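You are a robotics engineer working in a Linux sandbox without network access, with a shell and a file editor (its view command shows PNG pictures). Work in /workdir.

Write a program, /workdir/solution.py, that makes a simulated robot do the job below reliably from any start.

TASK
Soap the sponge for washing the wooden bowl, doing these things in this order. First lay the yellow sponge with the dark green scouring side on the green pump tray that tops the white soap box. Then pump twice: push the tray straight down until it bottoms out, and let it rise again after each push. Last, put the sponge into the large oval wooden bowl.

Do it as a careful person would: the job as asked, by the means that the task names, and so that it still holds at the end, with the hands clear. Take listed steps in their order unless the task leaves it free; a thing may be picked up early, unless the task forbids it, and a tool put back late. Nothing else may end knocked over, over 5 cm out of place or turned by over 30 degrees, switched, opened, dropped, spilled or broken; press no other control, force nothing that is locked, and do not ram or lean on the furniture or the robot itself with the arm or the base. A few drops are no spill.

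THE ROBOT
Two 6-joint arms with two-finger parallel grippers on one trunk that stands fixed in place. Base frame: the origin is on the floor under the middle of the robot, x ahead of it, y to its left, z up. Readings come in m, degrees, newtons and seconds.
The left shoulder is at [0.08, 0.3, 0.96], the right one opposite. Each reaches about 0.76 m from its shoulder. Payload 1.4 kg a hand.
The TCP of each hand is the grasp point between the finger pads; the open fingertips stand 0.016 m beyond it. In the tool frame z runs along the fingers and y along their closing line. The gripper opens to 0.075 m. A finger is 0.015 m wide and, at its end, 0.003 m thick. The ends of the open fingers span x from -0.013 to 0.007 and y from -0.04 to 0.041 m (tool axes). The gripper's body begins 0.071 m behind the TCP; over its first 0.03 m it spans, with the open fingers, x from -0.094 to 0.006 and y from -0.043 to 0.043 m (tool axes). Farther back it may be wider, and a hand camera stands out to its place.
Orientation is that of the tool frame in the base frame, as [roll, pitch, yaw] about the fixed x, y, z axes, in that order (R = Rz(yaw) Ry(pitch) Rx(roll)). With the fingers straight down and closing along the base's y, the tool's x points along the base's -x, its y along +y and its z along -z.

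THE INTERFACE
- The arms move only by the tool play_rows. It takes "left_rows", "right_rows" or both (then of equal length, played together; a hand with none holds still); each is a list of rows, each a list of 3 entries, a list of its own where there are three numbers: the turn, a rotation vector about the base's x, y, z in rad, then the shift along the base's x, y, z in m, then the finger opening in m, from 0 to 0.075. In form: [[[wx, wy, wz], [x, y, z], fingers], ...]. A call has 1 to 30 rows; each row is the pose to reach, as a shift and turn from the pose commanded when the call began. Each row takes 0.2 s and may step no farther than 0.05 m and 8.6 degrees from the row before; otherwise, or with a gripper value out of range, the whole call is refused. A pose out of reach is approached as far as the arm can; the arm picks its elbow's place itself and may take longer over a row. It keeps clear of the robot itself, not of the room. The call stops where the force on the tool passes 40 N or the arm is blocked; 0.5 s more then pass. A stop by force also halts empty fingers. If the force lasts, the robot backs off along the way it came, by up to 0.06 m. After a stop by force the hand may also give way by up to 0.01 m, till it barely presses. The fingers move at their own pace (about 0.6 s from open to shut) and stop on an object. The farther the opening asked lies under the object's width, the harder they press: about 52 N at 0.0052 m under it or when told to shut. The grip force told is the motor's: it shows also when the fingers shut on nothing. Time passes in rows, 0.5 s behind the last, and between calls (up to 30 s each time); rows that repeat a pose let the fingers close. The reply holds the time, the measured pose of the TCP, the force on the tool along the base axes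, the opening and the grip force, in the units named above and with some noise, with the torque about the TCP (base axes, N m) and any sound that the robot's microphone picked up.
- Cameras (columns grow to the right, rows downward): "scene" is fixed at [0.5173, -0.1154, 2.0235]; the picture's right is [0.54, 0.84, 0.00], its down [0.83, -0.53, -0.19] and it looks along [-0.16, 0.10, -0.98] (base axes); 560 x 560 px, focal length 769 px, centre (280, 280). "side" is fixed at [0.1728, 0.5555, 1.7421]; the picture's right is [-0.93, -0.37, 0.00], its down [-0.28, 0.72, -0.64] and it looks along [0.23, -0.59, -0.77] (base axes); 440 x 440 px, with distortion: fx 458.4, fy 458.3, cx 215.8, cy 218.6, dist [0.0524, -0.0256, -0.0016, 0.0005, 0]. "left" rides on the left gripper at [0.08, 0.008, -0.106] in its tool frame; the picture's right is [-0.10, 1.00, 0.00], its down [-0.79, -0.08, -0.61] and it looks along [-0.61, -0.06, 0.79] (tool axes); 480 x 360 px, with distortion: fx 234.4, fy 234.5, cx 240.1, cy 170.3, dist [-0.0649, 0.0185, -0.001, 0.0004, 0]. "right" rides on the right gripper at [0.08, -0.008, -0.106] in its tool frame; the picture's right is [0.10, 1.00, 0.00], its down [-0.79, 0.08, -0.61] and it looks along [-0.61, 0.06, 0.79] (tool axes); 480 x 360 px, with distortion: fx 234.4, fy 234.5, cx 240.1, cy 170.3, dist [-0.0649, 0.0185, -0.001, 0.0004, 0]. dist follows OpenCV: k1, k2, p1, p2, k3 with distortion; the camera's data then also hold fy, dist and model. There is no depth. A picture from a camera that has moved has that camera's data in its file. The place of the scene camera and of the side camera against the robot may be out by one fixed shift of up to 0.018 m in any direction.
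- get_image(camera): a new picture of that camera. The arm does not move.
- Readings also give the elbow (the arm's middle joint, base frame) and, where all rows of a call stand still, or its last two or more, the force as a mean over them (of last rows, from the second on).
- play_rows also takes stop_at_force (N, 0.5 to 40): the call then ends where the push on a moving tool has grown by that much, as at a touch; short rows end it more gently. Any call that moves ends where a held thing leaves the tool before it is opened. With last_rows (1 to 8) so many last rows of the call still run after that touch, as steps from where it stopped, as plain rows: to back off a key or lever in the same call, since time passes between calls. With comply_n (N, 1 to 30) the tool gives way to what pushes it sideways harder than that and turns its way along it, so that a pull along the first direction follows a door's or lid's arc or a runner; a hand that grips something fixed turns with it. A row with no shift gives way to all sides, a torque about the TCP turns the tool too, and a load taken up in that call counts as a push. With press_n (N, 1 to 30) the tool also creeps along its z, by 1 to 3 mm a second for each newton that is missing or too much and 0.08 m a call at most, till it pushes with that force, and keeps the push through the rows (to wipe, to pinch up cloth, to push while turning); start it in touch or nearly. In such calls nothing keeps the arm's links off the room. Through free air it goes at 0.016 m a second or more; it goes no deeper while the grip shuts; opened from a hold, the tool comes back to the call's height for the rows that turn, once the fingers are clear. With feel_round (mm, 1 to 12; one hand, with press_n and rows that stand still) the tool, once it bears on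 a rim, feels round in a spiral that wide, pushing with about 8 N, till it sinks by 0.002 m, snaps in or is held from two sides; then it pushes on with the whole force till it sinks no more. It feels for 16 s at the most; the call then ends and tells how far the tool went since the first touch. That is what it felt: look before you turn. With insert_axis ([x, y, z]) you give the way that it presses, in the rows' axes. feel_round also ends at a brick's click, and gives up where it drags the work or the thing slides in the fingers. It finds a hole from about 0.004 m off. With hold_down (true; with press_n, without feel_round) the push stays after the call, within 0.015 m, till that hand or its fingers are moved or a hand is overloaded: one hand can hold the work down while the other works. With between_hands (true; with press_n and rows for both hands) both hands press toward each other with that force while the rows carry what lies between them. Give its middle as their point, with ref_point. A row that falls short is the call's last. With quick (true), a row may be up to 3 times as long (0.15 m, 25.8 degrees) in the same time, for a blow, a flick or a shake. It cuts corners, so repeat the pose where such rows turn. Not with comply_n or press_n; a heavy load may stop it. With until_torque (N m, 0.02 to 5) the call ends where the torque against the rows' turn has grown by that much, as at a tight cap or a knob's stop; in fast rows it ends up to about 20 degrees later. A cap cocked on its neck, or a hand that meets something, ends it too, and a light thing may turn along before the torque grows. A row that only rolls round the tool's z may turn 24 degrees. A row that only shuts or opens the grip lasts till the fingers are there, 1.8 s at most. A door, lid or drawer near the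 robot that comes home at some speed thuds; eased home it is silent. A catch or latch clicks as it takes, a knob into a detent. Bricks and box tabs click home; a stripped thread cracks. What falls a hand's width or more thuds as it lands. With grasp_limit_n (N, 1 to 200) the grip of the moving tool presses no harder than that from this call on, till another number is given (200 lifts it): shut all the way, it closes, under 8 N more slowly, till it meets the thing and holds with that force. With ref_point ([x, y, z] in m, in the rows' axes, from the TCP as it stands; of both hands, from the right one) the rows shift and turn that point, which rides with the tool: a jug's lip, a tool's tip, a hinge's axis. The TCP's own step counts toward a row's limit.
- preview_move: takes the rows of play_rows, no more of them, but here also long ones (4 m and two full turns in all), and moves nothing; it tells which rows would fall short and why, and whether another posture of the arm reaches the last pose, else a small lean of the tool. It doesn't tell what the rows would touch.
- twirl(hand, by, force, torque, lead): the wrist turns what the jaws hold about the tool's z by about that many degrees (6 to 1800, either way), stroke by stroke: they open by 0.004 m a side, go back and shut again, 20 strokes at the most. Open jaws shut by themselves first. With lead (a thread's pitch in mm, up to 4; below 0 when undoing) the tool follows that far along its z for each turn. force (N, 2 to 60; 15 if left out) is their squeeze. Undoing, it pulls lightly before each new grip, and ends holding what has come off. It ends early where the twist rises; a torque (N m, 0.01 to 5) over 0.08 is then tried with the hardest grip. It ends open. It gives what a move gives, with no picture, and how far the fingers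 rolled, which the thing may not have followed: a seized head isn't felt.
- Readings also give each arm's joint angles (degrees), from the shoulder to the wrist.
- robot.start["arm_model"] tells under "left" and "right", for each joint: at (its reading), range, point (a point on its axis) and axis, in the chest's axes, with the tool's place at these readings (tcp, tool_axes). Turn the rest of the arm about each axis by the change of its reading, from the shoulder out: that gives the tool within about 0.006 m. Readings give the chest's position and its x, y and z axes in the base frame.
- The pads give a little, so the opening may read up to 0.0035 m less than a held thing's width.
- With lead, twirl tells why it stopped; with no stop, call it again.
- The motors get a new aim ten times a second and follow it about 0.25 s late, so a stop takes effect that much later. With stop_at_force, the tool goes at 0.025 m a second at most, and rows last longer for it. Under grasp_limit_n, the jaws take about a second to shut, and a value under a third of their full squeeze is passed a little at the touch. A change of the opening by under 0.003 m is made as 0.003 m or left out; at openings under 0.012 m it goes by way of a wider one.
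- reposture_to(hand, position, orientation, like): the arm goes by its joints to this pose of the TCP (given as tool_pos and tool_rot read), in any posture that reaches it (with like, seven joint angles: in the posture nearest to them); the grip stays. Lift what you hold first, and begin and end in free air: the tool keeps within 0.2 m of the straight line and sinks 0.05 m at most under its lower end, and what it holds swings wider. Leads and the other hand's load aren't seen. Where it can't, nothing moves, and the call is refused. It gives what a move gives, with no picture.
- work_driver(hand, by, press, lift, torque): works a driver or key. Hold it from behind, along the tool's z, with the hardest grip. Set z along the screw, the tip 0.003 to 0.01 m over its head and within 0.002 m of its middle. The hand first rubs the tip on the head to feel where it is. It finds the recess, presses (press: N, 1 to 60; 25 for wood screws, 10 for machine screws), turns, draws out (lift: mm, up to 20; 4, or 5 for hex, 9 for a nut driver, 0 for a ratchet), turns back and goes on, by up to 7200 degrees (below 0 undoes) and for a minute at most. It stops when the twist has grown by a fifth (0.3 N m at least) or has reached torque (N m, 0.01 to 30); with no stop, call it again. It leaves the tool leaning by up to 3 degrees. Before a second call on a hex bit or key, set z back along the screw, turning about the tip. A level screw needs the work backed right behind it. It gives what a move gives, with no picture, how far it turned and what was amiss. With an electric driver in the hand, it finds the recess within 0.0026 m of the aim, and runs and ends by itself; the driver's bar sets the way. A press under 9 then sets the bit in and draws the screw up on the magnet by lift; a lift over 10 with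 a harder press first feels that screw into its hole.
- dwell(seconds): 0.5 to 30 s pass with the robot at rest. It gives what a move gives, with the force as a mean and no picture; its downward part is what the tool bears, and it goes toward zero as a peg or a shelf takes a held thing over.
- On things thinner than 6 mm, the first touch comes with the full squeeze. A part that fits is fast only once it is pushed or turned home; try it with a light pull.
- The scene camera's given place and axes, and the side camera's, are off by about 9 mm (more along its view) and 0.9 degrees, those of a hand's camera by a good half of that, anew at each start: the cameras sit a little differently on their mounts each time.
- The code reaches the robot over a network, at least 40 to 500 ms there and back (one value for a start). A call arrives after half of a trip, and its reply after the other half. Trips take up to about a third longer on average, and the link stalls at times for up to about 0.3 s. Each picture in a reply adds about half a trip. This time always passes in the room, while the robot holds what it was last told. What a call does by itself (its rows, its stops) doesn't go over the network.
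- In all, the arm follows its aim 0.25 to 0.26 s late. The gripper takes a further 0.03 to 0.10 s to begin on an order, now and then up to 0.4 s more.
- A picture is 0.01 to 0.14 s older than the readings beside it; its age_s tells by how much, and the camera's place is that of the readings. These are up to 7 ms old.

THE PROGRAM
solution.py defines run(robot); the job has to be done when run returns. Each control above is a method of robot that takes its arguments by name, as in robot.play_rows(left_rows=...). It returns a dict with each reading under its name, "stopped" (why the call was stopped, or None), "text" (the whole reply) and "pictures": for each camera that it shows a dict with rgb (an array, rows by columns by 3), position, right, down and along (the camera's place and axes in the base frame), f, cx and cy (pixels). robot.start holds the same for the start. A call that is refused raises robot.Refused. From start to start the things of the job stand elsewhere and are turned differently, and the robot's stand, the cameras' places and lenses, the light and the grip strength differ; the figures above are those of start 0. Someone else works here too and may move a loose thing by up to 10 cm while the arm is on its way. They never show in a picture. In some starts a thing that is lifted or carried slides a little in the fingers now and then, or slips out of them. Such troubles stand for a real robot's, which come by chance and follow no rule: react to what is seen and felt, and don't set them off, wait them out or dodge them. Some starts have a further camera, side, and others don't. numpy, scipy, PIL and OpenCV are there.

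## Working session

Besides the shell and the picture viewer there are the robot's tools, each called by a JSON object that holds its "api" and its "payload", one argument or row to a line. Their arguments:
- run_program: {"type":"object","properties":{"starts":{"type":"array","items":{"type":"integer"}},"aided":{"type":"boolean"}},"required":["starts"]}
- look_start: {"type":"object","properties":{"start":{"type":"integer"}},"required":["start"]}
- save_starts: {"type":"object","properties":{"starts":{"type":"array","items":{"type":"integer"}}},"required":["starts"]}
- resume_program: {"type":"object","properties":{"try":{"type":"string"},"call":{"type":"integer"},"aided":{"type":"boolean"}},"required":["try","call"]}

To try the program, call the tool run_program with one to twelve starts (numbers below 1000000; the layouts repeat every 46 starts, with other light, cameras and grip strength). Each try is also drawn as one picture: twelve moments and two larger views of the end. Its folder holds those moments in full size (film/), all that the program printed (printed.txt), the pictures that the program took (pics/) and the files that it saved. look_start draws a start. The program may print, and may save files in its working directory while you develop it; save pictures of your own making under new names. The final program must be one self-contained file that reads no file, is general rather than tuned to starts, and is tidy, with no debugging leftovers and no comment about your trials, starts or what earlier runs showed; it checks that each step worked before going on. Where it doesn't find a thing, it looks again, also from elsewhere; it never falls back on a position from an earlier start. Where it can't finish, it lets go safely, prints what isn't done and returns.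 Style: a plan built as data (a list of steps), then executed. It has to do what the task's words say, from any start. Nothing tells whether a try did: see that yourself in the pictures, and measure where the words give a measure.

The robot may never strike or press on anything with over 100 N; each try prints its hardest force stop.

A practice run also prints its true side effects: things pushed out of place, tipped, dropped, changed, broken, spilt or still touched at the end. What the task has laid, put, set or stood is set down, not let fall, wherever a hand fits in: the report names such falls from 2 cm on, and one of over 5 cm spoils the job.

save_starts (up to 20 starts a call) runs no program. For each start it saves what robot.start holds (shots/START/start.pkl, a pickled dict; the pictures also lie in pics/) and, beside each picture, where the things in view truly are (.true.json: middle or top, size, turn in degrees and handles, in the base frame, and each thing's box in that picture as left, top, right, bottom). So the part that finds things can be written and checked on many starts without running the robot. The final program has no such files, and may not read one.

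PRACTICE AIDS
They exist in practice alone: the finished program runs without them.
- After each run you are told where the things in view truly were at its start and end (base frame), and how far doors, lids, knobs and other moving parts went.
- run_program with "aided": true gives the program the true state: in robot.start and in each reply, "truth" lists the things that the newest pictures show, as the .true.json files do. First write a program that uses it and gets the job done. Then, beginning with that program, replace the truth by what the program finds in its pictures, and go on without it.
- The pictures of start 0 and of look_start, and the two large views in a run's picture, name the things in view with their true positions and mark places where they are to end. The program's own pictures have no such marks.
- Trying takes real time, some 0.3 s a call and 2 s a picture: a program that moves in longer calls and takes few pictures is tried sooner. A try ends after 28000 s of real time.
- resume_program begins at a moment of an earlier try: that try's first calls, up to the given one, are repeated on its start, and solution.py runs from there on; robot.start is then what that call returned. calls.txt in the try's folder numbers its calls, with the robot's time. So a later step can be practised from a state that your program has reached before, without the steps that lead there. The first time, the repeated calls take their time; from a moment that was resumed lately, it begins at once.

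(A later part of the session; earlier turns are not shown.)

```bash
cd /workdir && cat k_view.py k_plan.py
```

```text
# ---------------------------------------------------------------- pictures
def spin_of(vec):
    return Rotation.from_rotvec(vec).as_matrix()


def hull_order(pixels):
    return cv2.convexHull(pixels.astype(np.float32), returnPoints=False)[:, 0]


def outside_by(corners, pixels):
    """Signed distance of pixels from the convex hull of the corners."""
    ring = corners[hull_order(corners)]
    edges = np.roll(ring, -1, 0) - ring
    normals = edges[:, ::-1] * [1, -1] / np.maximum(np.linalg.norm(edges, axis=1, keepdims=True), 1e-9)
    return (pixels @ normals.T - np.sum(ring * normals, 1)).max(1)


def camera_pose(picture):
    u, _, vt = np.linalg.svd(np.array([picture["right"], picture["down"], picture["along"]], float))
    return Pose(np.array(picture["position"], float), (u @ vt).T)


class View:
    """A picture with its camera. Pixels are 'flat' once the lens distortion is taken out."""

    def __init__(self, picture, camera, tool=None):
        self.pos, self.axes = camera.pos, camera.rot.T
        self.focal = np.array([picture["f"], picture.get("fy", picture["f"])], float)
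        self.centre = np.array([picture["cx"], picture["cy"]], float)
        self.dist = np.array(picture.get("dist", np.zeros(5)), float)
        self.rgb = cv2.GaussianBlur(np.asarray(picture["rgb"], np.float32) / 255, (0, 0), 0.8)
        self.hue, self.sat, self.val = np.moveaxis(cv2.cvtColor(self.rgb, cv2.COLOR_RGB2HSV), -1, 0)
        self.white = max(np.percentile(self.val, 92), 0.5)
        self.hidden = np.zeros(self.val.shape, bool)
        self.carried = np.zeros(self.val.shape, bool)
        self.tool = tool
        self.pivot = self.pos if tool is None else tool.pos
        self.doubt = np.repeat([0.007, 0.011] if tool is None else [0.007, 0.05], 3)

    def skew(self, error):
        """What a pose error of the camera, in units of its doubt, does to the world that it sees."""
        shift, rot = error[:3] * self.doubt[:3], spin_of(error[3:] * self.doubt[3:])
        return Pose(self.pivot - rot @ self.pivot + shift, rot)

    def depth(self, points):
        return (points - self.pos) @ self.axes[2]

    def project_flat(self, points):
        local = (points - self.pos) @ self.axes.T
        return local[..., :2] / np.maximum(local[..., 2:], 0.02) * self.focal + self.centre

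    def project(self, points):
        x, y = np.moveaxis(np.clip((self.project_flat(points) - self.centre) / self.focal, -1.6, 1.6), -1, 0)
        k1, k2, p1, p2, k3 = self.dist
        r2 = x * x + y * y
        gain = 1 + r2 * (k1 + r2 * (k2 + r2 * k3))
        bent = [x * gain + 2 * p1 * x * y + p2 * (r2 + 2 * x * x), y * gain + p1 * (r2 + 2 * y * y) + 2 * p2 * x * y]
        return np.stack(bent, -1) * self.focal + self.centre

    def flatten(self, pixels):
        matrix = np.array([[self.focal[0], 0, self.centre[0]], [0, self.focal[1], self.centre[1]], [0, 0, 1]])
        pixels = np.asarray(pixels, float).reshape(-1, 1, 2)
        return cv2.undistortPoints(pixels, matrix, self.dist, P=matrix).reshape(-1, 2)

    def on_level(self, pixels, height, near=None):
        """Where the rays through these pixels meet a level plane; rays that only graze it end beside the point near."""
        xy = (self.flatten(pixels) - self.centre) / self.focal
        rays = np.column_stack([xy, np.ones(len(xy))]) @ self.axes
        rays /= np.linalg.norm(rays, axis=1, keepdims=True)
        fall, pull = np.minimum(rays[:, 2], -0.05), 0.0 if near is None else 0.03
        beside = 0.0 if near is None else rays @ (near - self.pos)
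        return self.pos + rays * (((height - self.pos[2]) * fall + pull * beside) / (fall ** 2 + pull))[:, None]

    def ahead(self):
        """For each pixel, how far ahead of the robot it lies at the height of the bowl's rim."""
        rows, columns = np.indices(self.val.shape).reshape(2, -1)
        return self.on_level(np.column_stack([columns, rows]), WORKTOP + BOWL[2])[:, 0].reshape(self.val.shape)

    def mint(self):
        """How much each pixel looks like the soaped sponge, which is a paler and lighter green than the tray."""
        red, green = self.rgb[..., 0], self.rgb[..., 1]
        greenness = np.interp(self.hue, [65, 90, 155, 180], [0, 1, 1, 0]) * np.interp(self.sat, [0.08, 0.18], [0, 1])
        paleness = np.interp(red / (green + 1e-3), [0.35, 0.75], [0, 1])
        return (greenness * paleness * np.sqrt(red / self.white)).astype(np.float32)

    def frames(self, pixels):
        return np.all((pixels > 0) & (pixels < self.val.shape[::-1]), -1)

    def hides(self, pixels):
        return self.sample(self.hidden.astype(np.float32), pixels) > 0

    def sample(self, image, pixels):
        pixels = np.asarray(pixels, np.float32)
        return cv2.remap(image, pixels[..., 0], pixels[..., 1], cv2.INTER_LINEAR, borderMode=cv2.BORDER_REPLICATE)

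    def rim(self, points, count=100):
        """Points spread evenly along the outline that a convex body shows, and their outward normals in the picture."""
        ring = points[hull_order(self.project_flat(points))]
        ring = np.vstack([ring, ring[:1]])
        run = np.append(0, np.cumsum(np.linalg.norm(np.diff(self.project_flat(ring), axis=0), axis=1)))
        rim = np.column_stack([np.interp(np.arange(count) * run[-1] / count, run, axis) for axis in ring.T])
        along = np.roll(self.project(rim), -1, 0) - np.roll(self.project(rim), 1, 0)
        return rim, along[:, ::-1] * [1, -1] / np.maximum(np.linalg.norm(along, axis=1, keepdims=True), 1e-9)

    def silhouette(self, points):
        mask = np.zeros(self.val.shape, np.uint8)
        cv2.fillPoly(mask, [np.round(self.project(self.rim(points)[0]) * 8).astype(np.int32)], 1, shift=3)
        return mask > 0

    def covered_by(self, centres, radii):
        mask = np.zeros(self.val.shape, np.uint8)
        for pixel, radius, depth in zip(self.project(centres), radii, self.depth(centres)):
            if depth > 1.2 * radius:
                cv2.circle(mask, np.round(pixel).astype(int).tolist(), int(self.focal[0] * radius / depth), 1, -1)
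        return mask > 0

    def outline(self, blob, hidden, most=120):
        """Flat pixels on a convex blob's edge, save for dents and what borders on the frame or on hidden pixels."""
        contours = cv2.findContours(blob.astype(np.uint8), cv2.RETR_EXTERNAL, cv2.CHAIN_APPROX_NONE)[0]
        contour = np.vstack([c[:, 0] for c in contours]).astype(float)
        along = np.roll(contour, -4, 0) - np.roll(contour, 4, 0)
        normal = along[:, ::-1] * [-1, 1] / np.maximum(np.linalg.norm(along, axis=1, keepdims=True), 1e-9)
        steps = np.arange(-2.5, 3.1, 0.5)
        colours = self.sample(self.rgb, contour[:, None] + normal[:, None] * steps[:, None])
        slope = np.linalg.norm(np.diff(colours, axis=1), axis=2) ** 3 + 1e-12
        edge = contour + normal * (slope @ (steps[:-1] + 0.25) / slope.sum(1))[:, None]
        keep = np.all((contour > 2) & (contour < np.array(blob.shape[::-1]) - 3), 1)
        keep &= outside_by(contour, contour) > -2.5
        keep &= self.sample(hidden.astype(np.float32), (contour + 4 * normal)[None])[0] < 0.5
        edge = edge[keep]
        return self.flatten(edge[:: max(1, len(edge) // most)]) if len(edge) else edge

    def coloured(self, hue_from, hue_to, sat, val):
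        return (self.hue > hue_from) & (self.hue < hue_to) & (self.sat > sat) & (self.val > val * self.white)


MOUNT_SHIFTS = np.column_stack(grid(*[np.arange(-0.015, 0.0151, 0.00125)] * 3))


def fingertip_fit(view):
    """How well each shift of a hand camera on its mount lays the open fingertips on edges in its picture."""
    light = np.sqrt(view.val)
    score = np.zeros(len(MOUNT_SHIFTS))
    for side in (-1, 1):
        ends = [(x, side * (OPEN / 2 + 0.0005 + y), z) for z, xs, thick in FINGER_END for x in xs for y in (0, thick)]
        rim, normal = view.rim(view.tool.carry(np.array(ends)), 60)
        tip = view.tool.local(rim)[:, 2] > -0.012
        pixels = view.project(rim[tip] - (MOUNT_SHIFTS @ view.tool.rot.T)[:, None])
        step = view.sample(light, pixels + 1.5 * normal[tip]) - view.sample(light, pixels - 1.5 * normal[tip])
        score += np.clip(step, -0.05, 0.3).mean(1)
    return score


# ---------------------------------------------------------------- choosing poses
HOVER = 0.06
TILTS = np.radians(np.arange(-60, 61, 10))
SLANTS, SLANT_COST = np.radians([0, -10, 10, -20, 20]), 12.0
TRAY_FACE = np.column_stack(grid(np.linspace(-0.5, 0.5, 5) * TRAY[0], np.linspace(-0.5, 0.5, 4) * TRAY[1], BOX[2]))


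def shortfall(margin, ample):
    """0 where a margin is ample, 1 where none is left."""
    return np.maximum(1 - margin / ample, 0) ** 2


def cheapest(options):
    return min(options, key=lambda option: option[0])


def strain(room, hand, tool, gap, held=None, touching=False):
    """Cost of tool poses: infinite out of reach or in collision, higher near either."""
    q, slack = room.joints_for(hand, tool)
    cost = np.full(slack.shape, np.inf)
    near = (slack > np.radians(3)) & (q[..., 2] > LEAST_ELBOW + np.radians(1))
    free = room.clearance(hand, q[near], gap, held)[1]
    tips, rest = free[:, :4].min(1), free[:, 4:].min(1)
    value = (shortfall(np.degrees(slack[near]), 12) + shortfall(np.degrees(q[near][:, 2]) - 32, 18)
             + 2 * shortfall(rest, 0.015))
    cost[near] = np.where((rest > 0) & (touching | (tips > 0)), value, np.inf)
    return cost


def way_out(tool, sponge):
    """Direction in which the open hand leaves the sponge: up and back along its length."""
    length = sponge.rot[..., 0]
    lean = np.sum(tool.rot[..., 2] * length, -1, keepdims=True)
    way = sponge.rot[..., 2] - 0.6 * lean * length
    return way / np.linalg.norm(way, axis=-1, keepdims=True)


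def over(sponge, grasp, height):
    """The tool's pose for a grasp, drawn back so far along its way out."""
    tool = sponge @ grasp
    return tool.shifted(height * way_out(tool, sponge))


def grasp_poses(heading, tilt, roll, back):
    """The fingertips reach equally deep at any tilt, and are centred at any roll."""
    rot = tool_axes(heading, tilt, roll)
    height = 0.011 * np.cos(tilt) - 0.005 + 0.03 * np.abs(np.sin(roll))
    return Pose(np.column_stack([-back * np.cos(heading), -0.014 * rot[:, 1, 2], height]), rot)


def grasp_set():
    """Tool poses in the sponge's frame that close across its width, their costs, and the holds that they come to."""
    rolls, backs = np.radians([-12, -6, 0, 6, 12]), [-0.026, -0.013, 0.0, 0.013, 0.026]
    heading, tilt, roll, back = grid([0, np.pi], TILTS, rolls, backs)
    sees_end_only = np.degrees(tilt) > 55
    cost = ((np.degrees(roll) / 4.5) ** 2 + (back / 0.022) ** 2 + ((np.degrees(tilt) - 10) / 50) ** 2
            + 1.5 * sees_end_only)
    kinds, kind_of = np.unique([tilt, back], axis=1, return_inverse=True)
    holds = grasp_poses(0 * kinds[0], kinds[0], 0 * kinds[0], kinds[1]).inverted()
    return grasp_poses(heading, tilt, roll, back), cost, holds, kind_of


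GRASPS, GRASP_COST, HOLDS, HOLD_OF = grasp_set()


def access(room, hand, sponge, grasps=GRASPS, hover=HOVER):
    """Cost of coming to the sponge (one pose or many) with each grasp and leaving it again."""
    sponge = Pose(sponge.pos[..., None, :], sponge.rot[..., None, :, :])
    return strain(room, hand, sponge @ grasps, OPEN) + 0.5 * strain(room, hand, over(sponge, grasps, hover), OPEN)


def aslant(cost):
    """Costs of laying the sponge down with each grasp, from those of access: one end of it may come down first."""
    slant = np.abs(TILTS[:, None] - TILTS)
    extra = np.where(slant < SLANTS.max() + 0.01, SLANT_COST * slant, np.inf)
    by_tilt = cost.reshape(len(cost), 2, 1, len(TILTS), len(GRASP_COST) // (2 * len(TILTS)))
    return np.min(by_tilt + extra[..., None], -2).reshape(cost.shape)


def laying(room, arm, seats, seat_cost):
    """The best of these seats for the sponge in an arm's hand, and the sponge's pose for letting go there; or None."""
    poses = seats[:, None] @ Pose(np.abs(SLANTS)[:, None] * SPONGE[0] / 4 * UP, turn(1, SLANTS))
    cost = access(room, arm.hand, poses, arm.held.inverted()[None], hover=0.02)[..., 0]
    cost += SLANT_COST * np.abs(SLANTS) + seat_cost[:, None]
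    if np.isinf(cost.min(initial=np.inf)):
        return None
    seat, slant = np.unravel_index(cost.argmin(), cost.shape)
    print("seat", seat, np.degrees(SLANTS[slant]).round(), cost.min().round(1)) #DBG
    return seats[seat], poses[seat, slant]


def tray_seats(room):
    """Poses of the sponge on the tray, with the cost of lying askew."""
    skew = np.radians([0, -12, 12, -25, 25, -45, 45, -68, 68, 90])
    skew = np.concatenate([skew, skew + np.pi])
    seat = room.box.pos + UP * (BOX[2] + SPONGE[2] / 2)
    return Pose(np.tile(seat, (len(skew), 1)), turn(2, room.box.yaw + skew)), 9 * np.abs(np.sin(skew))


def worktop_seats(room):
    """Poses of the sponge on free worktop."""
    x, y = grid(np.arange(0.34, 0.62, 0.04), np.arange(-0.25, 0.2, 0.06))
    places = np.column_stack([x, y, np.full(len(x), WORKTOP + SPONGE[2] / 2)])
    places = places[room.is_free(places, 0.075)]
    index, yaw = grid(np.arange(len(places)), np.radians(np.arange(0, 360, 30)))
    return Pose(places[index], turn(2, yaw))


def hangs(sponge):
    """1 where the sponge hangs by its end, 0 where it is more nearly level."""
    return np.clip((np.abs(sponge.rot[..., 2, 0]) - 0.8) / 0.08, 0, 1)


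def bowl_settling(sponge):
    """How far the sponge's middle sinks when let go at these poses (in the bowl's frame), and how far it rolls."""
    azimuth = np.arctan2(sponge.rot[..., 1, 0], sponge.rot[..., 0, 0])
    along, across = grid([-1.0, 1.0], [-1.0, 1.0])
    corners = np.column_stack([along, across, -np.ones(4)]) * (SPONGE / 2 - [0.003, 0.003, 0])
    pitch = roll = 0 * azimuth
    for _ in range(6):
        rot = turn(2, azimuth) @ turn(1, pitch) @ turn(0, roll)
        points = Pose(sponge.pos * [1, 1, 0], rot).carry(corners)
        rise = np.interp(bowl_reach(points), *BOWL_INSIDE) - points[..., 2]
        pitch, roll = pitch - 0.5 * rise @ along / (2 * SPONGE[0]), roll + 0.5 * rise @ across / (2 * SPONGE[1])
    normal, reach = rot[..., 2], bowl_reach(sponge.pos)
    misfit = np.degrees(np.arccos(np.minimum(np.abs(np.sum(normal * sponge.rot[..., 2], -1)), 1)))
    slope = np.degrees(np.arccos(normal[..., 2]))
    tumbles = np.clip(np.max([(misfit - 20) / 30, (slope - 38) / 15, (reach - 0.6) / 0.1, hangs(sponge)], 0), 0, 1)
    stands = np.clip((np.abs(sponge.rot[..., 2, 0]) - 0.94) / 0.04, 0, 1) * np.clip((0.5 - reach) / 0.2, 0, 1)
    floor = BOWL_INSIDE[1][0] + SPONGE[2] / 2 + 0.003 + 0.012 * stands
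    drop = sponge.pos[..., 2] - (rise.mean(-1) * (1 - tumbles) + floor * tumbles)
    return drop, np.sum(normal * sponge.rot[..., 1], -1) * (1 - hangs(sponge))


def bowl_cost(room, tool, held):
    """Cost of letting go at these tool poses. The opening fingers need room at the rim, and a sponge that rolls
    as it settles may wedge between them."""
    def from_wall(pose, balls):
        return (bowl_distance(pose.carry(balls[:, :3])) - balls[:, 3]).min(-1)

    hand = room.bowl.inverted() @ tool
    sponge = hand @ held
    drop, roll = bowl_settling(sponge)
    reach, finger_under = bowl_reach(sponge.pos), tool.rot[..., 2, 1]
    cost = (400 * np.maximum(drop - 0.006, 0) + 200 * np.maximum(sponge.pos[..., 2] - 0.045, 0)
            + 1500 * np.maximum(-from_wall(sponge, sponge_balls()), 0)
            + 3 * shortfall(from_wall(hand, hand_balls(OPEN)[4:10]), 0.015)
            + 30 * roll ** 2 + 14 * finger_under ** 2 + 4 * reach ** 2)
    return np.where(reach < 0.8, cost, np.inf)


def bowl_release(room, hand, holds, breed=12):
    """For each hold (the sponge's pose in the tool), the best tool pose to let go in the bowl, and its cost."""
    def tools(spec):
        pos = room.bowl.carry(spec[..., :3])
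        return Pose(pos, tool_axes(heading_of(pos - arm_base(hand)) + spec[..., 3], spec[..., 4], 0.0, spec[..., 5]))

    rng = np.random.default_rng(0)
    span = np.array([0.15, 0.10, 0.05, 0.4, 0.7, 2.0])
    spec = rng.uniform(-1, 1, (60000, 6)) * span + [0, 0, 0.078, 0, 0.8, 0]
    spec = spec[bowl_reach(spec) < 0.85]
    spec = spec[np.argsort(~np.isfinite(strain(room, hand, tools(spec), OPEN)), kind="stable")[:40 * breed]]
    spec = np.tile(spec, (len(holds.pos), 1, 1))
    for scale in 0.2 * 0.72 ** np.arange(9):
        cost = strain(room, hand, tools(spec), OPEN) + bowl_cost(room, tools(spec), holds[:, None])
        best = np.take_along_axis(spec, np.argsort(cost)[:, :10, None], 1)
        fresh = np.repeat(best, breed, 1)
        spec = np.concatenate([best, fresh + rng.normal(0, scale, fresh.shape) * span], 1)
        if np.isinf(cost).all():
            break
    return tools(best[:, 0]), cost.min(1)


def bowl_exit(room, hand, tool):
    """The shift by which the open hand leaves the sponge in the bowl: back and up, but not along its closing line."""
    lift = np.array([0.3, 0.6, 1.0, 1.5, 2.5])
    ways = lift[:, None] * (UP - tool.rot[:, 1] * tool.rot[2, 1]) - tool.rot[:, 2]
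    ways *= 0.07 / np.linalg.norm(ways, axis=1, keepdims=True)
    places = tool.pos + np.array([0.2, 0.5, 1.0])[:, None, None] * ways
    cost = strain(room, hand, Pose(places, np.broadcast_to(tool.rot, places.shape + (3,))), OPEN, touching=True)
    return ways[np.argmin(np.minimum(cost, 10).sum(0) + 0.5 * np.log(lift) ** 2)]


def press(room, hand, now):
    """Cost, hand and tool pose for pushing on the sponge's middle with shut fingertips, as upright as may be."""
    top = room.sponge.pos + UP * SPONGE[2] / 2
    tilt, spin = grid(np.radians(np.arange(0, 66, 5)), np.radians(np.arange(-90, 91, 15)))
    rot = tool_axes(heading_of(top - arm_base(hand)), tilt, 0.0, spin)
    tools = Pose(top - 0.016 * rot[..., 2], rot)
    cost = (strain(room, hand, tools.shifted(-0.02 * UP), SHUT, touching=True)
            + strain(room, hand, tools.shifted(0.04 * UP), SHUT)
            + 6 * (1 - np.cos(tilt)) + 0.5 * angle_between(rot, now.rot) + 3 * np.linalg.norm(now.pos - top))
    return cost.min(), hand, tools[cost.argmin()]


def sweep(room, hand, quarter):
    """Cost, hand, tool pose in the sponge's frame, and pull for shifting the sponge by one of its four sides."""
    sponge = room.sponge
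    side = turn(2, sponge.yaw + quarter * np.pi / 2)[:, 0]
    out, top = np.abs(np.array([side, UP]) @ sponge.rot) @ SPONGE / 2
    tilt, veer, spin = np.radians(grid(np.arange(10, 66, 5), np.arange(-45, 46, 15), np.arange(-90, 91, 30)))
    rot = tool_axes(heading_of(sponge.pos - arm_base(hand)) + veer, tilt, 0.0, spin)
    behind = out + 0.008 + 0.012 * np.maximum(rot[..., 2] @ side, 0) / np.cos(tilt)
    tools = Pose(sponge.pos + behind[:, None] * side + (top - 0.012) * UP - 0.016 * rot[..., 2], rot)
    bearing, length = grid(np.radians([-30, -15, 0, 15, 30]), [0.06, 0.09, 0.12])
    pulls = -length[:, None] * (turn(2, bearing) @ side)
    ends = Pose(sponge.pos + pulls, np.tile(turn(2, sponge.yaw), (len(pulls), 1, 1)))
    onward = np.min([access(room, taker, ends) + GRASP_COST for taker in HANDS], (0, 2))
    clear = room.is_free(ends.pos, 0.05) & (room.room_at(sponge.pos + pulls / 2) > 0.03)
    outcome = np.where(clear, np.minimum(onward, 20) + 8 * bearing ** 2 - 20 * length + 100 * out, np.inf)
    way = np.array([sum(strain(room, hand, tools.shifted(share * pull), SHUT) for share in (0, 0.5, 1))
                    for pull in pulls])
    cost = way + outcome[:, None] + strain(room, hand, tools.shifted(0.026 * UP), SHUT) + veer ** 2 + 4 * tilt
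    pull, tool = np.unravel_index(cost.argmin(), cost.shape)
    return cost.min(), hand, sponge.inverted() @ tools[tool], pulls[pull]


def vantage(room, hand, near, held, mount, points, reach, steep):
    """A tool pose not far from near, in which the hand's camera looks down on the points past fingers and sponge."""
    shift = RANDOM.uniform([-1, -1, 0.3], [1, 1, 1.2], (20000, 3)) * reach
    swing = RANDOM.normal(0, 2 * reach, (20000, 3)) * RANDOM.uniform(0, 1, (20000, 1))
    tools = Pose(near.pos + shift, spin_of(swing) @ near.rot)
    cameras = tools @ mount
    rays = points - cameras.pos[:, None]
    rays /= np.linalg.norm(rays, axis=-1, keepdims=True)
    local = rays @ cameras.rot
    seen = np.all(np.abs(local[..., :2]) < [0.92, 0.64] * local[..., 2:], -1)
    centres, radii = arm_balls(mount.inverted(), np.zeros((5, 3)), OPEN if held is None else PINCH, held)
    for centre, radius in zip(centres, radii + 0.01):
        if centre[2] > 1.2 * radius:
            seen &= local @ centre < np.sqrt(centre @ centre - radius ** 2)
    grazing = np.maximum(rays[..., 2].mean(1) + steep, 0)
    past_edge = np.maximum(room.front - tools.pos[:, 0], 0)
    cost = (strain(room, hand, tools, OPEN, held) + 15 * (1 - seen.mean(1)) + 15 * grazing + 60 * past_edge
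            + (2 * np.linalg.norm(shift, axis=1) + 0.4 * np.linalg.norm(swing, axis=1)) / reach)
    if np.isinf(cost.min()):
        raise Setback(f"the {hand} arm has no place to look from")
    return tools[cost.argmin()]
```

{"api": "resume_program", "payload": {
  "try": "028_start80",
  "call": 93,
  "aided": true
}}

```text
start 80: the program ran to its end; ended at 278 s after 63 calls; force stops 0; side effects: none; picture: runs/032_start80/film.png
truly, at the start (base frame, m): sponge middle [0.37, -0.115, 0.926]; washing-up soap caddy middle [0.511, 0.079, 0.93], turned -116.0 degrees; soap caddy tray middle [0.511, 0.079, 0.954], slid to -0.0 (shut 0.0, open 0.008); wooden dough bowl middle [0.754, -0.207, 0.962], turned 5.0 degrees; linen top drawer middle [0.553, -0.156, 0.755], slid to 0.0 (shut 0.0, open 0.43); sink cupboard right door middle [0.359, 0.301, 0.512], turned to 0.0 degrees (shut 0.0, open 105.0); terracotta bowl middle [0.858, 0.06, 0.953], turned -90.0 degrees
truly, at the end (base frame, m): sponge middle [0.499, 0.091, 0.973]; washing-up soap caddy middle [0.512, 0.079, 0.93], turned -116.0 degrees; soap caddy tray middle [0.512, 0.079, 0.954], slid to -0.0 (shut 0.0, open 0.008); wooden dough bowl middle [0.754, -0.207, 0.962], turned 5.0 degrees; terracotta bowl middle [0.858, 0.06, 0.953], turned -90.0 degrees; linen top drawer middle [0.553, -0.156, 0.755], slid to 0.0 (shut 0.0, open 0.43); kitchen tap lever middle [0.877, 0.229, 1.162], turned to -0.0 degrees (shut 0.0, open 48.0)
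truly, parts that move: soap caddy tray slides from 0 (shut) to 8 (open) mm: -0 at the start, -0 to 8 on the way, -0 at the end; linen top drawer slides from 0 (shut) to 430 (open) mm: 0 at the start, 0 to 0 on the way, 0 at the end; sink cupboard right door turns from 0 (shut) to 105 (open) degrees: 0 at the start, 0 to 0 on the way, 0 at the end; kitchen tap lever turns from 0 (shut) to 48 (open) degrees: -0 at the start, -0 to -0 on the way, -0 at the end
gain 1.0 n5 d26 f9 tray 8.0 order [ -20.   13. -104.] 11 tip [  7.  -4. -26.] sp [ 5. -3. -6.] | back [-0.  1. 21.] sp [-1.  0.  0.] | up [-1.  1. 51.] sp [-1.  0.  0.] box [0. 0. 0.]
gain 0.0 n4 d24 f10 tray 8.0 order [ -1.   0. -91.] 1 tip [ 22. -13. -24.] sp [ 17. -11.  -3.] | back [ 1. -0. 13.] sp [-1. -1.  0.] | up [ 0.  1. 44.] sp [-1. -1.  0.] box [0. 0. 0.]
gain 0.4 n5 d25 f9 tray 8.0 order [ -12.    8. -102.] 8 tip [ 11.  -6. -25.] sp [ 9. -6. -4.] | back [-1.  0. 17.] sp [0. 0. 0.] | up [-2.  2. 49.] sp [0. 0. 0.] box [0. 0. 0.]
gain 1.0 n4 d26 f8 tray 8.0 order [-19.  13. -90.] 9 tip [  6.  -4. -26.] sp [ 4. -3. -6.] | back [-0. -1. 11.] sp [-1.  0.  0.] | up [-0. -0. 42.] sp [-1.  0.  0.] box [0. 0. 0.]
gain 0.0 n4 d21 f12 tray 8.0 order [  1.   0. -91.] 0 tip [ 20. -12. -21.] sp [ 16. -11.  -2.] | back [-0. -0. 24.] sp [ 0. -2.  0.] | up [-0. -0. 53.] sp [ 0. -2.  0.] box [0. 0. 0.]
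gain 0.4 n6 d27 f8 tray 8.0 order [ -16.   13. -118.] 10 tip [ 14.  -8. -27.] sp [11. -8. -3.] | back [-2.  1. 20.] sp [ 0. -1.  0.] | up [-3. -0. 51.] sp [ 0. -1.  0.] box [1. 0. 0.]
```

{"api": "resume_program", "payload": {
  "try": "028_start77",
  "call": 45,
  "aided": true
}}

```text
start 77: the program ran to its end; ended at 198 s after 64 calls; force stops 0; side effects: none; picture: runs/033_start77/film.png
truly, at the start (base frame, m): sponge middle [0.462, 0.058, 0.926]; washing-up soap caddy middle [0.648, 0.138, 0.93], turned -83.0 degrees; soap caddy tray middle [0.648, 0.138, 0.954], slid to -0.0 (shut 0.0, open 0.008); wooden dough bowl middle [0.79, -0.165, 0.962], turned 25.0 degrees; linen top drawer middle [0.603, -0.006, 0.755], slid to 0.0 (shut 0.0, open 0.43); sink cupboard right door middle [0.409, 0.451, 0.512], turned to 0.0 degrees (shut 0.0, open 105.0)
truly, at the end (base frame, m): sponge middle [0.673, 0.131, 0.973]; washing-up soap caddy middle [0.65, 0.138, 0.93], turned -83.0 degrees; soap caddy tray middle [0.65, 0.138, 0.954], slid to -0.0 (shut 0.0, open 0.008); wooden dough bowl middle [0.79, -0.165, 0.962], turned 25.0 degrees; terracotta bowl middle [0.872, 0.21, 0.953], turned -90.0 degrees; linen top drawer middle [0.603, -0.006, 0.755], slid to 0.0 (shut 0.0, open 0.43); kitchen tap lever middle [0.927, 0.379, 1.162], turned to -0.0 degrees (shut 0.0, open 48.0)
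truly, parts that move: soap caddy tray slides from 0 (shut) to 8 (open) mm: -0 at the start, -0 to 8 on the way, -0 at the end; linen top drawer slides from 0 (shut) to 430 (open) mm: 0 at the start, 0 to 0 on the way, 0 at the end; sink cupboard right door turns from 0 (shut) to 105 (open) degrees: 0 at the start, 0 to 0 on the way, 0 at the end; linen middle drawer slides from 0 (shut) to 430 (open) mm: 0 at the start, 0 to 0 on the way, 0 at the end; kitchen tap lever turns from 0 (shut) to 48 (open) degrees: -0 at the start, -0 to -0 on the way, -0 at the end
gain 1.0 n6 d31 f7 tray 8.0 order [ -22.    5. -116.] 11 tip [  6.  -1. -31.] sp [ 2. -1. -8.] | back [-0. -0.  6.] sp [0. 0. 0.] | up [-0.  0. 45.] sp [0. 0. 0.] box [0. 0. 0.]
gain 0.0 n4 d28 f6 tray 8.0 order [  0.   0. -89.] 0 tip [ 16.  -4. -28.] sp [12. -4. -8.] | back [-1.  1.  5.] sp [ 5. -1.  0.] | up [-1.  1. 42.] sp [ 5. -1.  0.] box [0. 0. 0.]
gain 0.4 n4 d29 f5 tray 8.0 order [-14.   5. -94.] 5 tip [ 10.  -2. -29.] sp [ 5. -1. -8.] | back [ 2. -1.  8.] sp [2. 0. 0.] | up [ 2. -1. 39.] sp [2. 0. 0.] box [1. 0. 0.]
gain 1.0 n6 d29 f7 tray 8.0 order [ -19.    6. -113.] 10 tip [  6.  -1. -29.] sp [ 2. -1. -8.] | back [ 1.  1. 18.] sp [-1.  1.  0.] | up [ 1.  1. 54.] sp [-1.  1.  0.] box [0. 0. 0.]
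gain 0.0 n5 d29 f7 tray 8.0 order [  -1.    1. -104.] 0 tip [ 20.  -4. -29.] sp [15. -3. -8.] | back [ 1.  1. 12.] sp [ 7. -1.  0.] | up [ 1.  1. 44.] sp [ 7. -1.  0.] box [0. 0. 0.]
gain 0.4 n4 d28 f7 tray 8.0 order [-13.   4. -90.] 5 tip [  9.  -2. -28.] sp [ 5. -1. -8.] | back [-0. -1.  2.] sp [3. 0. 0.] | up [ 1. -1. 36.] sp [3. 0. 0.] box [1. 0. 0.]
```

```bash
cd /workdir && cat k_see.py devlog.py dat.py ed.py
```

```text
# ---------------------------------------------------------------- finding things
def slab(size, middle=0.0):
    """Points on a block with rounded edges."""
    around, up = grid(np.radians([0, 45, 90]), np.radians([0, 45, 90]))
    radii = np.array([0.005, 0.005, 0.002])
    outward = np.column_stack([np.cos(up) * np.cos(around), np.cos(up) * np.sin(around), np.sin(up)])
    corner = size / 2 - radii + radii * outward
    signs = np.column_stack(grid([-1, 1], [-1, 1], [-1, 1]))
    return np.unique((signs[:, None] * corner).reshape(-1, 3).round(6), axis=0) + middle * UP


def bowl_shell():
    ring, angle = grid(np.arange(len(BOWL_OUTSIDE[0])), np.radians(np.arange(0, 360, 10)))
    reach, height = np.array(BOWL_OUTSIDE)[:, ring]
    return np.column_stack([reach * BOWL[0] / 2 * np.cos(angle), reach * BOWL[1] / 2 * np.sin(angle), height])


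SHAPES = {"pad": slab(SPONGE * [1, 1, 0.25], SPONGE[2] * 0.375), "sponge": slab(SPONGE),
          "tray": slab(TRAY, BOX[2] - TRAY[2] / 2), "bowl": bowl_shell()}
STANDING = np.array([0.08, 0.08, 0.002, 0.015, 0.015, 1.0])  # doubt in the place and turn of a thing at rest
LYING, ON_EDGE = Pose(SPONGE[2] / 2 * UP, np.eye(3)), Pose(SPONGE[1] / 2 * UP, turn(0, np.pi / 2))
LEANING = [Pose(0.042 * UP, turn(1, np.radians(slope))) for slope in (-42, 42)]
ON_WORKTOP = Pose(WORKTOP * UP, np.eye(3))
ON_TRAY = [way.shifted(BOX * UP) for way in (LYING, ON_EDGE)]
SPONGE_STANCES = [ON_WORKTOP @ way for way in [LYING, ON_EDGE, *ON_TRAY, *LEANING]]
SHOWN_BY = {"sponge": ("pad", "sponge"), "box": ("tray",), "bowl": ("bowl",)}


def masks(view, shape, soaped):
    """Masks, by several thresholds, in one of which the shape should stand out. Soap turns the sponge pale green."""
    green = view.coloured(70, 175, 0.15, 0.08)
    red = view.rgb[..., 0] / view.white
    if shape == "bowl":
        woods = ((44, 0.6, 0.4), (42, 0.5, 0.5), (39, 0.42, 0.6), (39, 0.66, 0.55))
        return [view.coloured(26, *limits) for limits in woods]
    if shape == "tray":
        return [green & (red > level) for level in (0.17, 0.26, 0.34)]
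    if soaped:
        pale = view.rgb[..., 0] / (view.rgb[..., 1] + 1e-3)
        levels = (0.45, 0.56, 0.6, 0.64, 0.68, 0.72) if shape == "sponge" else ()
        return [green & (pale > level) & (red > 0.17) for level in levels]
    pads = [green & (red < level) for level in (0.2, 0.28, 0.4, 0.6)]
    if shape == "pad":
        return pads
    return [pad | view.coloured(40, 100, sat, 0.2) for pad, sat in zip(pads, (0.45, 0.55, 0.5, 0.45))]


def opened(mask, width):
    return cv2.morphologyEx(mask.astype(np.uint8), cv2.MORPH_OPEN, np.ones((width, width), np.uint8))


def blobs(view, shape, soaped, rest, near):
    """Patches of the shape's colour over the worktop that have about its size; a carried sponge does not part them."""
    found = []
    size = np.ptp(SHAPES[shape], axis=0)
    for mask in masks(view, shape, soaped):
        mask = opened(mask & ~view.carried, 3 if view.tool is None else 5)
        _, parts, stats, _ = cv2.connectedComponentsWithStats(mask, connectivity=4)
        joined = cv2.connectedComponents(mask | view.carried, connectivity=4)[1]
        patches = [parts == label for label in np.flatnonzero(stats[:, cv2.CC_STAT_AREA] > 60)[1:]]
        parted = [patch for patch in patches if joined[patch][0] in joined[view.carried][:1]]
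        for blob in patches + [a | b for a, b in itertools.combinations(parted, 2)]:
            area = blob.sum()
            height = rest + SHAPES[shape][:, 2].mean()
            place = view.on_level(np.argwhere(blob).mean(0)[::-1], height, near and near.pos)[0]
            share = area * (view.depth(place) / view.focal[0]) ** 2 / (size[0] * size[1])
            if (0.04 < share < 3 and 0.2 < place[0] < 1.1 and -0.7 < place[1] < 0.6
                    and (near is None or np.linalg.norm((place - near.pos)[:2]) < 0.2)
                    and all(np.sum(blob ^ other) > 0.04 * area for other, _ in found)):
                found.append((blob, place))
    return found


@dataclass
class Sighting:
    """An outline in one picture that may be a thing's."""
    view: View
    thing: str
    shape: str
    edge: np.ndarray
    pose: Pose = None
    skew: Pose = None
    merit: float = 0.0

    @property
    def silhouette(self):
        return self.view.silhouette((self.skew @ self.pose).carry(SHAPES[self.shape]))


def adjust(sightings, guesses, doubt=STANDING):
    """Poses of the things and skews of the views that best explain the outlines, and what is left unexplained."""
    views = list({id(s.view): s.view for s in sightings}.values())

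    def unpack(x):
        x = x[len(sightings):].reshape(-1, 6)
        poses = {name: Pose(guesses[name].pos + step[:3], spin_of(step[3:]) @ guesses[name].rot)
                 for name, step in zip(guesses, x * doubt)}
        return poses, {id(view): view.skew(error) for view, error in zip(views, x[len(guesses):])}

    def residuals(x, slack):
        poses, skews = unpack(x)
        parts = [x]
        for s, halo in zip(sightings, x):
            corners = s.view.project_flat((skews[id(s.view)] @ poses[s.thing]).carry(SHAPES[s.shape]))
            off = (outside_by(corners, s.edge) + 1.5 * halo) / (0.8 + 0.006 * np.ptp(s.edge, axis=0).max()) / slack
            parts.append(np.sign(off) * np.sqrt(np.log1p(off ** 2) * 60 / max(len(off), 60)))
        return np.concatenate(parts)

    x = np.zeros(len(sightings) + 6 * (len(guesses) + len(views)))
    for slack in (20, 5, 1):
        x = least_squares(residuals, x, args=(slack,), ftol=3e-3 if slack > 1 else 1e-3, xtol=1e-3, max_nfev=20).x
    return *unpack(x), np.sum(residuals(x, 1) ** 2)


def fit_outline(sighting, blob, hidden, guess):
    """The sighting with the pose that suits its outline best, and its merit (0 to 1) in explaining the blob."""
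    view = sighting.view
    poses, skews, unexplained = adjust([sighting], {sighting.thing: guess})
    fitted = replace(sighting, pose=poses[sighting.thing], skew=skews[id(view)])
    corners = (fitted.skew @ fitted.pose).carry(SHAPES[sighting.shape])
    whole = view.silhouette(corners)
    overlap = np.sum(blob & whole) / np.sum(blob | (whole & ~hidden))
    flat = view.project_flat(corners).astype(np.float32)
    share = min(np.sum(blob) / cv2.contourArea(flat[hull_order(flat)]), 1)
    fitted.merit = overlap ** 3 * share ** 0.5 * np.exp(-unexplained / 100)
    if sighting.shape == "bowl":
        fitted.merit *= min(np.median(view.val[blob]) / view.white / 0.75, 1) ** 3
    return fitted


def sighting_of(view, thing, shape, blob):
    """The part of a blob's outline that is the thing's own edge, and the pixels that may hide the rest."""
    hidden = view.hidden & ~blob
    if shape == "tray":
        hidden |= view.coloured(40, 100, 0.5, 0.3)
    if shape == "bowl" and view.tool is None:
        hidden |= view.ahead > view.ahead[blob].max() - 0.012
    return Sighting(view, thing, shape, view.outline(blob, hidden)), hidden


def first_guess(sighting, place, stance):
    """The stance at this place, turned so that it comes nearest to the outline."""
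    def miss(guess):
        corners = sighting.view.project_flat(guess.carry(SHAPES[sighting.shape]))
        return np.abs(outside_by(corners, sighting.edge)).mean()

    return min((Pose(place * [1, 1, 0], turn(2, yaw)) @ stance for yaw in np.radians(np.arange(0, 180, 15))), key=miss)


def sightings_in(view, thing, stances, soaped=False, near=None):
    """Every patch that may show the thing in one of the stances (poses over the origin), the most telling first."""
    found = []
    for stance, shape in itertools.product(stances, SHOWN_BY[thing]):
        if shape == "pad" and stance.rot[2, 2] < 0.5:
            continue
        for blob, place in blobs(view, shape, soaped, stance.pos[2], near):
            sighting, hidden = sighting_of(view, thing, shape, blob)
            if len(sighting.edge) < 25:
                continue
            for guess in [first_guess(sighting, place, stance)] + ([] if near is None else [near]):
                fitted = fit_outline(sighting, blob, hidden, guess)
                if near is not None:
                    moved, turned = np.linalg.norm((fitted.pose.pos - near.pos)[:2]), fitted.pose.yaw - near.yaw
                    fitted.merit *= (0.8 + 0.2 * np.exp(-(moved / 0.01) ** 2)) * (1 - 0.4 * np.sin(turned) ** 2)
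                found.append(fitted)
    return sorted(found, key=lambda s: -s.merit)


def contrast(view, likeness, pixels, across):
    """How clearly each of these outline pixels parts a thing's colours from others; NaN where it cannot be seen."""
    inside, outside = (view.sample(likeness, pixels + side * across) for side in (-1, 1))
    seen = view.frames(pixels) & (~view.hides(pixels + across) | ((inside > 0.3) & ~view.carried.any()))
    return np.where(seen, np.clip((inside - outside) / 0.15, -1, 1) * np.minimum(inside / 0.45, 1), np.nan)


NUDGES = np.column_stack(grid(*[np.arange(-0.012, 0.0121, 0.0015)] * 3))


def nudge(view, shape, soaped, pose):
    """The small shift that lays the shape's outline best on the picture, and how well it then covers its colours."""
    likeness = view.mint if soaped and shape == "sponge" else np.mean(masks(view, shape, False), 0, dtype=np.float32)
    rim, normal = view.rim(pose.carry(SHAPES[shape]), 200)
    across = normal * np.minimum(0.003 * view.focal[0] / np.maximum(view.depth(rim), 0.02), 15)[:, None]
    seen = np.isfinite(contrast(view, likeness, view.project(rim)[None], across)[0]) & (view.depth(rim) > 0.02)
    if seen.sum() < 12:
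        return np.zeros(3), 0.0
    pixels = view.project(rim[seen] + NUDGES[:, None])
    fits = np.nan_to_num(contrast(view, likeness, pixels, across[seen]), nan=0.4).mean(1)
    weights = np.exp(fits / 0.03 - np.sum((NUDGES / 0.008) ** 2, 1))
    shift = weights @ NUDGES / weights.sum()
    parts = cv2.connectedComponents(opened((likeness > 0.3) & ~view.hidden, 5))[1]

    def overlap(lengthwise):
        whole = view.silhouette(pose.shifted(shift + lengthwise * pose.rot[:, 0]).carry(SHAPES[shape])) & ~view.hidden
        blob = np.isin(parts, parts[whole]) & (parts > 0)
        return np.sum(blob & whole) / max(np.sum(blob | whole), 1)

    shows_an_end = overlap(0) > max(overlap(-0.04), overlap(0.04)) + 0.05
    return shift, overlap(0) * shows_an_end


def soaped_sponge_near(view, guess):
    """Thresholds hardly part the soaped sponge from the tray, so its outline is tried out round a guessed pose."""
    rng = np.random.default_rng(0)
    best = guess[None]
    for scale, reach, count in ((1.0, 4.5, 30000), (0.4, 3.5, 6000), (0.2, 2.5, 4000), (0.1, 2.5, 3000)):
        steps = rng.normal(0, scale, (count, 6)) * [0.012, 0.012, 0.01, 0.04, 0.04, 0.09]
        parents = best[np.arange(count) % len(best.pos)]
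        trials = Pose(parents.pos + steps[:, :3], spin_of(steps[:, 3:]) @ parents.rot)
        rim, normal = view.rim(best[0].carry(SHAPES["sponge"]), 60)
        pixels = view.project(trials.carry(best[0].local(rim)))
        fits = np.nan_to_num(contrast(view, view.mint, pixels, reach * normal), nan=0.5).mean(1)
        best = trials[np.argsort(-fits)[:30]]
    blob = view.silhouette(best[0].carry(SHAPES["sponge"]))
    if fits.max() < 0.8 or blob.sum() < 500:
        return []
    hidden = view.hidden & (view.mint < 0.3)
    sighting = Sighting(view, "sponge", "sponge", view.outline(blob, hidden))
    if len(sighting.edge) <= 25:
        return []
    start = Pose(np.append(best.pos[0, :2], guess.pos[2]), turn(2, best[0].yaw - guess.yaw) @ guess.rot)
    return [replace(fit_outline(sighting, blob, hidden, start), merit=fits.max() ** 4)]


def soaped_sightings_in(view, stances, near):
    if near is None:
        return sightings_in(view, "sponge", stances, True)
    found = soaped_sponge_near(view, near)
    if not found:
        for rough in sightings_in(view, "sponge", stances, True, near)[:1]:
            found = soaped_sponge_near(view, rough.pose)
    return found


def alike(pose, other):
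    """Whether two poses have about the same slant."""
    return abs(pose.rot[:, 2] @ other.rot[:, 2]) > 0.85


def agreeing(sightings):
    """Of one thing's sightings, the set from different views that tells the most about one place."""
    def backing(anchor):
        best = {}
        for s in sightings:
            rays = np.array([anchor.pose.pos, (s.skew @ s.pose).pos]) - s.view.pos
            lengths = np.linalg.norm(rays, axis=1)
            apart = np.linalg.norm(rays[0] / lengths[0] - rays[1] / lengths[1])
            if (apart < 2.5 * s.view.doubt[3] + 0.05 / lengths[1] and abs(np.sin(s.pose.yaw - anchor.pose.yaw)) < 0.5
                    and abs(s.pose.pos[2] - anchor.pose.pos[2]) < 0.008 and alike(s.pose, anchor.pose)):
                best.setdefault(id(s.view), s)
        return [anchor] + [s for key, s in best.items() if key != id(anchor.view)]

    def weight(group):
        """Far to the right, a patch may well be a reflection."""
        mirrored = np.exp(-(max(-group[0].pose.pos[1] - 0.36, 0) / 0.1) ** 2)
        return sum(s.merit ** 2 for s in group) * mirrored * (1.0 if group[0].view.tool is None else 0.8)

    sightings = sorted((s for s in sightings if s.merit > 0.2), key=lambda s: -s.merit)
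    return max(map(backing, sightings), key=weight, default=[])


def front_edge(view, behind):
    """Where the bright worktop ends towards the robot, searched for from a line that is known to lie on it."""
    x = np.arange(behind + 0.03, 0.2, -0.005)
    points = np.column_stack(grid(x, np.linspace(-0.25, 0.15, 21), WORKTOP)).reshape(len(x), -1, 3)
    pixels = view.project(points)
    seen = view.frames(pixels) & ~view.hides(pixels)
    light = view.sample(view.val, pixels)
    bright = seen & (light > 0.6 * np.percentile(light[:6], 70))
    dark = np.sum(seen & ~bright, 1) > np.maximum(2 * bright.sum(1), 4)
    return x[dark.argmax()] if dark.any() else np.nan


import pickle, traceback
np.set_printoptions(precision=3, suppress=True, linewidth=200)
_print=print;TRACE=[]
def print(*a):
    line=' '.join(map(str,a));TRACE.append(line)
    if __name__=='__main__' or (': ' in line and not line.startswith(' ')): _print(line)
class Logged:
    def __init__(s,robot):
        s._r=robot;s.start=robot.start;s.Refused=robot.Refused;s.log=[('start',{},robot.start)];s.T={};s.note(robot.start);s.n=0
    def note(s,rep):
        for t in rep.get('truth',[]): s.T[t['name']]=t
    def __getattr__(s,name):
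        f=getattr(s._r,name)
        def call(**k):
            rep=f(**k);s.log.append((name,k,rep));s.note(rep);s.n+=1;return rep
        return call
    def mark(s,*a): s.log.append(('mark',a,{}));print('==',len(s.log)-1,'#%d'%s.n,*a)
    def save(s):
        pickle.dump(s.log,open('log.pkl','wb'));open('trace.txt','w').write('\n'.join(TRACE)+'\n')
        tr=[t['now'] for _,_,r in s.log for t in r.get('truth',[]) if t['name']=='soap caddy tray'];peaks=[];m=0
        for v in tr+[0]:
            if v>0.0015: m=max(m,v)
            elif m: peaks.append(round(m*1000,1));m=0
        if tr: _print('tray peaks',peaks)
    def before(s,arm,goal):
        t=s.true('sponge')
        print('  %d before g%.1f off %s'%(len(s.log),arm['grip_force'],((arm.tool.pos-goal.pos)@t.rot*1000).round(1) if t else ''),t and t.pos)
    def tray(s): return s.T.get('soap caddy tray',{}).get('now')
    def true(s,name):
        T=s.T
        if name=='sponge':
            if 'sponge' not in T: return None
            c=np.array(T['sponge']['corners']);e=c[1]-c[0];f=c[2]-c[1];e=e if np.linalg.norm(e[:2])>np.linalg.norm(f[:2]) else f
            return Pose(np.array(T['sponge']['centre']),turn(2,np.arctan2(e[1],e[0])))
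        t=T.get('washing-up soap caddy' if name=='box' else 'wooden dough bowl')
        return t and Pose(np.array(t['centre'][:2]+[t['foot_top_z'][0]]),turn(2,np.radians(t['yaw'])))
    def saw(s,eyes,groups,views,found=()):
        o='  %d saw'%(len(s.log)-1);rec={}
        for n,g in groups.items():
            p=getattr(eyes.room,n);t=s.true(n)
            o+=' %s %s'%(n,'/'.join('%.2f'%x.merit for x in g))
            o+=' d%s %.0f°'%(((p.pos-t.pos)*1000).round().astype(int),(np.degrees(p.yaw-t.yaw)+90)%180-90) if t else ' %s %.0f°'%(p.pos,np.degrees(p.yaw))
            rec[n]=[(next(c for c,v in views.items() if v is x.view),x.merit,x.view.project(x.view.rim((x.skew@x.pose).carry(SHAPES[x.shape]))[0])) for x in g]
        hs=[h for h in HANDS if h in views]
        if len(hs)==1 and groups:
            m=eyes.room.misread[hs[0]];w=np.degrees(Rotation.from_matrix(m.rot).as_rotvec())
            o+=' mis z%.0f %s'%(m.pos[2]*1000,w.round().astype(int));rec['mis']=(hs[0],m.pos,w,eyes.arms[hs[0]].joints,{n:(getattr(eyes.room,n).pos,s.true(n) and s.true(n).pos) for n in groups})
        if not groups: o+=' NONE '+' '.join('%.2f'%x.merit for x in found[:5])
        print(o+(' S' if eyes.soaped else ''));s.log.append(('saw',rec,{}))
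    def glanced(s,eyes,hand,thing,view,shift,fit):
        p=(view.tool@eyes.arms[hand].tool.inverted()@getattr(eyes.room,thing)).shifted(shift)
        print('  %d glance %s %.2f %s'%(len(s.log)-1,thing,fit,(shift@getattr(eyes.room,thing).rot*1000).round().astype(int)))
        s.log.append(('saw',{thing:[(hand,fit,view.project(view.rim(p.carry(SHAPES[SHOWN_BY[thing][-1]]))[0]))]},{}))
    def hold(s,what,arm):
        t=s.true('sponge');o='  %d %s %s g%.1f %.0fmm'%(len(s.log),what,arm.hand[0],arm['grip_force'],1000*arm['finger_gap'])
        if t: o+=' true-believed %s top %.0f at %s'%(((t.pos-(arm.tool@arm.held).pos)*1000).round().astype(int),1000*(s.T['sponge']['top_z']-t.pos[2]),t.pos)
        print(o);s.get_image(camera=arm.hand)
_run=run
def run(robot):
    robot=Logged(robot)
    try: _run(robot)
    finally:
        robot.save()
import glob,pickle,numpy as np,cv2,builtins
src=''.join(l for f in "head.py k_kin.py k_world.py k_view.py k_see.py k_eyes.py k_plan.py k_move.py k_job.py".split() for l in open(f) if '#DBG' not in l)
exec(compile(src,'sol','exec'))
np.set_printoptions(precision=0,suppress=True,linewidth=200)
def items(pat='*'):
    for f in sorted(glob.glob(f'data/{pat}.pkl')):
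        for e in pickle.load(open(f,'rb')): yield e
def view_of(e):
    v=View(e['pic'],Pose(*e['cam']),Pose(*e['vtool']));v.hidden=e['hidden'].copy();return v
def tile(ims,n,w=240):
    ims=[cv2.resize(i,(w,w*i.shape[0]//i.shape[1]),interpolation=cv2.INTER_AREA) for i in ims];ims+=[ims[0]*0]*(-len(ims)%n)
    cv2.imwrite('view/a.png',np.vstack([np.hstack(ims[k:k+n]) for k in range(0,len(ims),n)]))
def draw(e,v,poses,text=''):
    im=np.array(e['pic']['rgb'],np.uint8)[:,:,::-1].copy()
    for p,c in zip(poses,[(255,0,255),(255,255,0),(0,0,255)]):
        if p is not None: cv2.polylines(im,[v.project(v.rim(p.carry(SHAPES['sponge']))[0]).round().astype(np.int32)],True,c,1,cv2.LINE_AA)
    im=im[:250,70:410];cv2.putText(im,'%s:%d %s'%(e['run'][9:],e['idx'],text),(3,244),0,0.7,(255,255,255),2);return im
def sub(f,a,b):
    s=open(f).read();assert s.count(a)==1,(f,a,s.count(a));open(f,'w').write(s.replace(a,b))
def between(f,a,b,new):
    s=open(f).read();i=s.index(a);j=s.index(b,i) if b else len(s);open(f,'w').write(s[:i]+new+s[j:])
```

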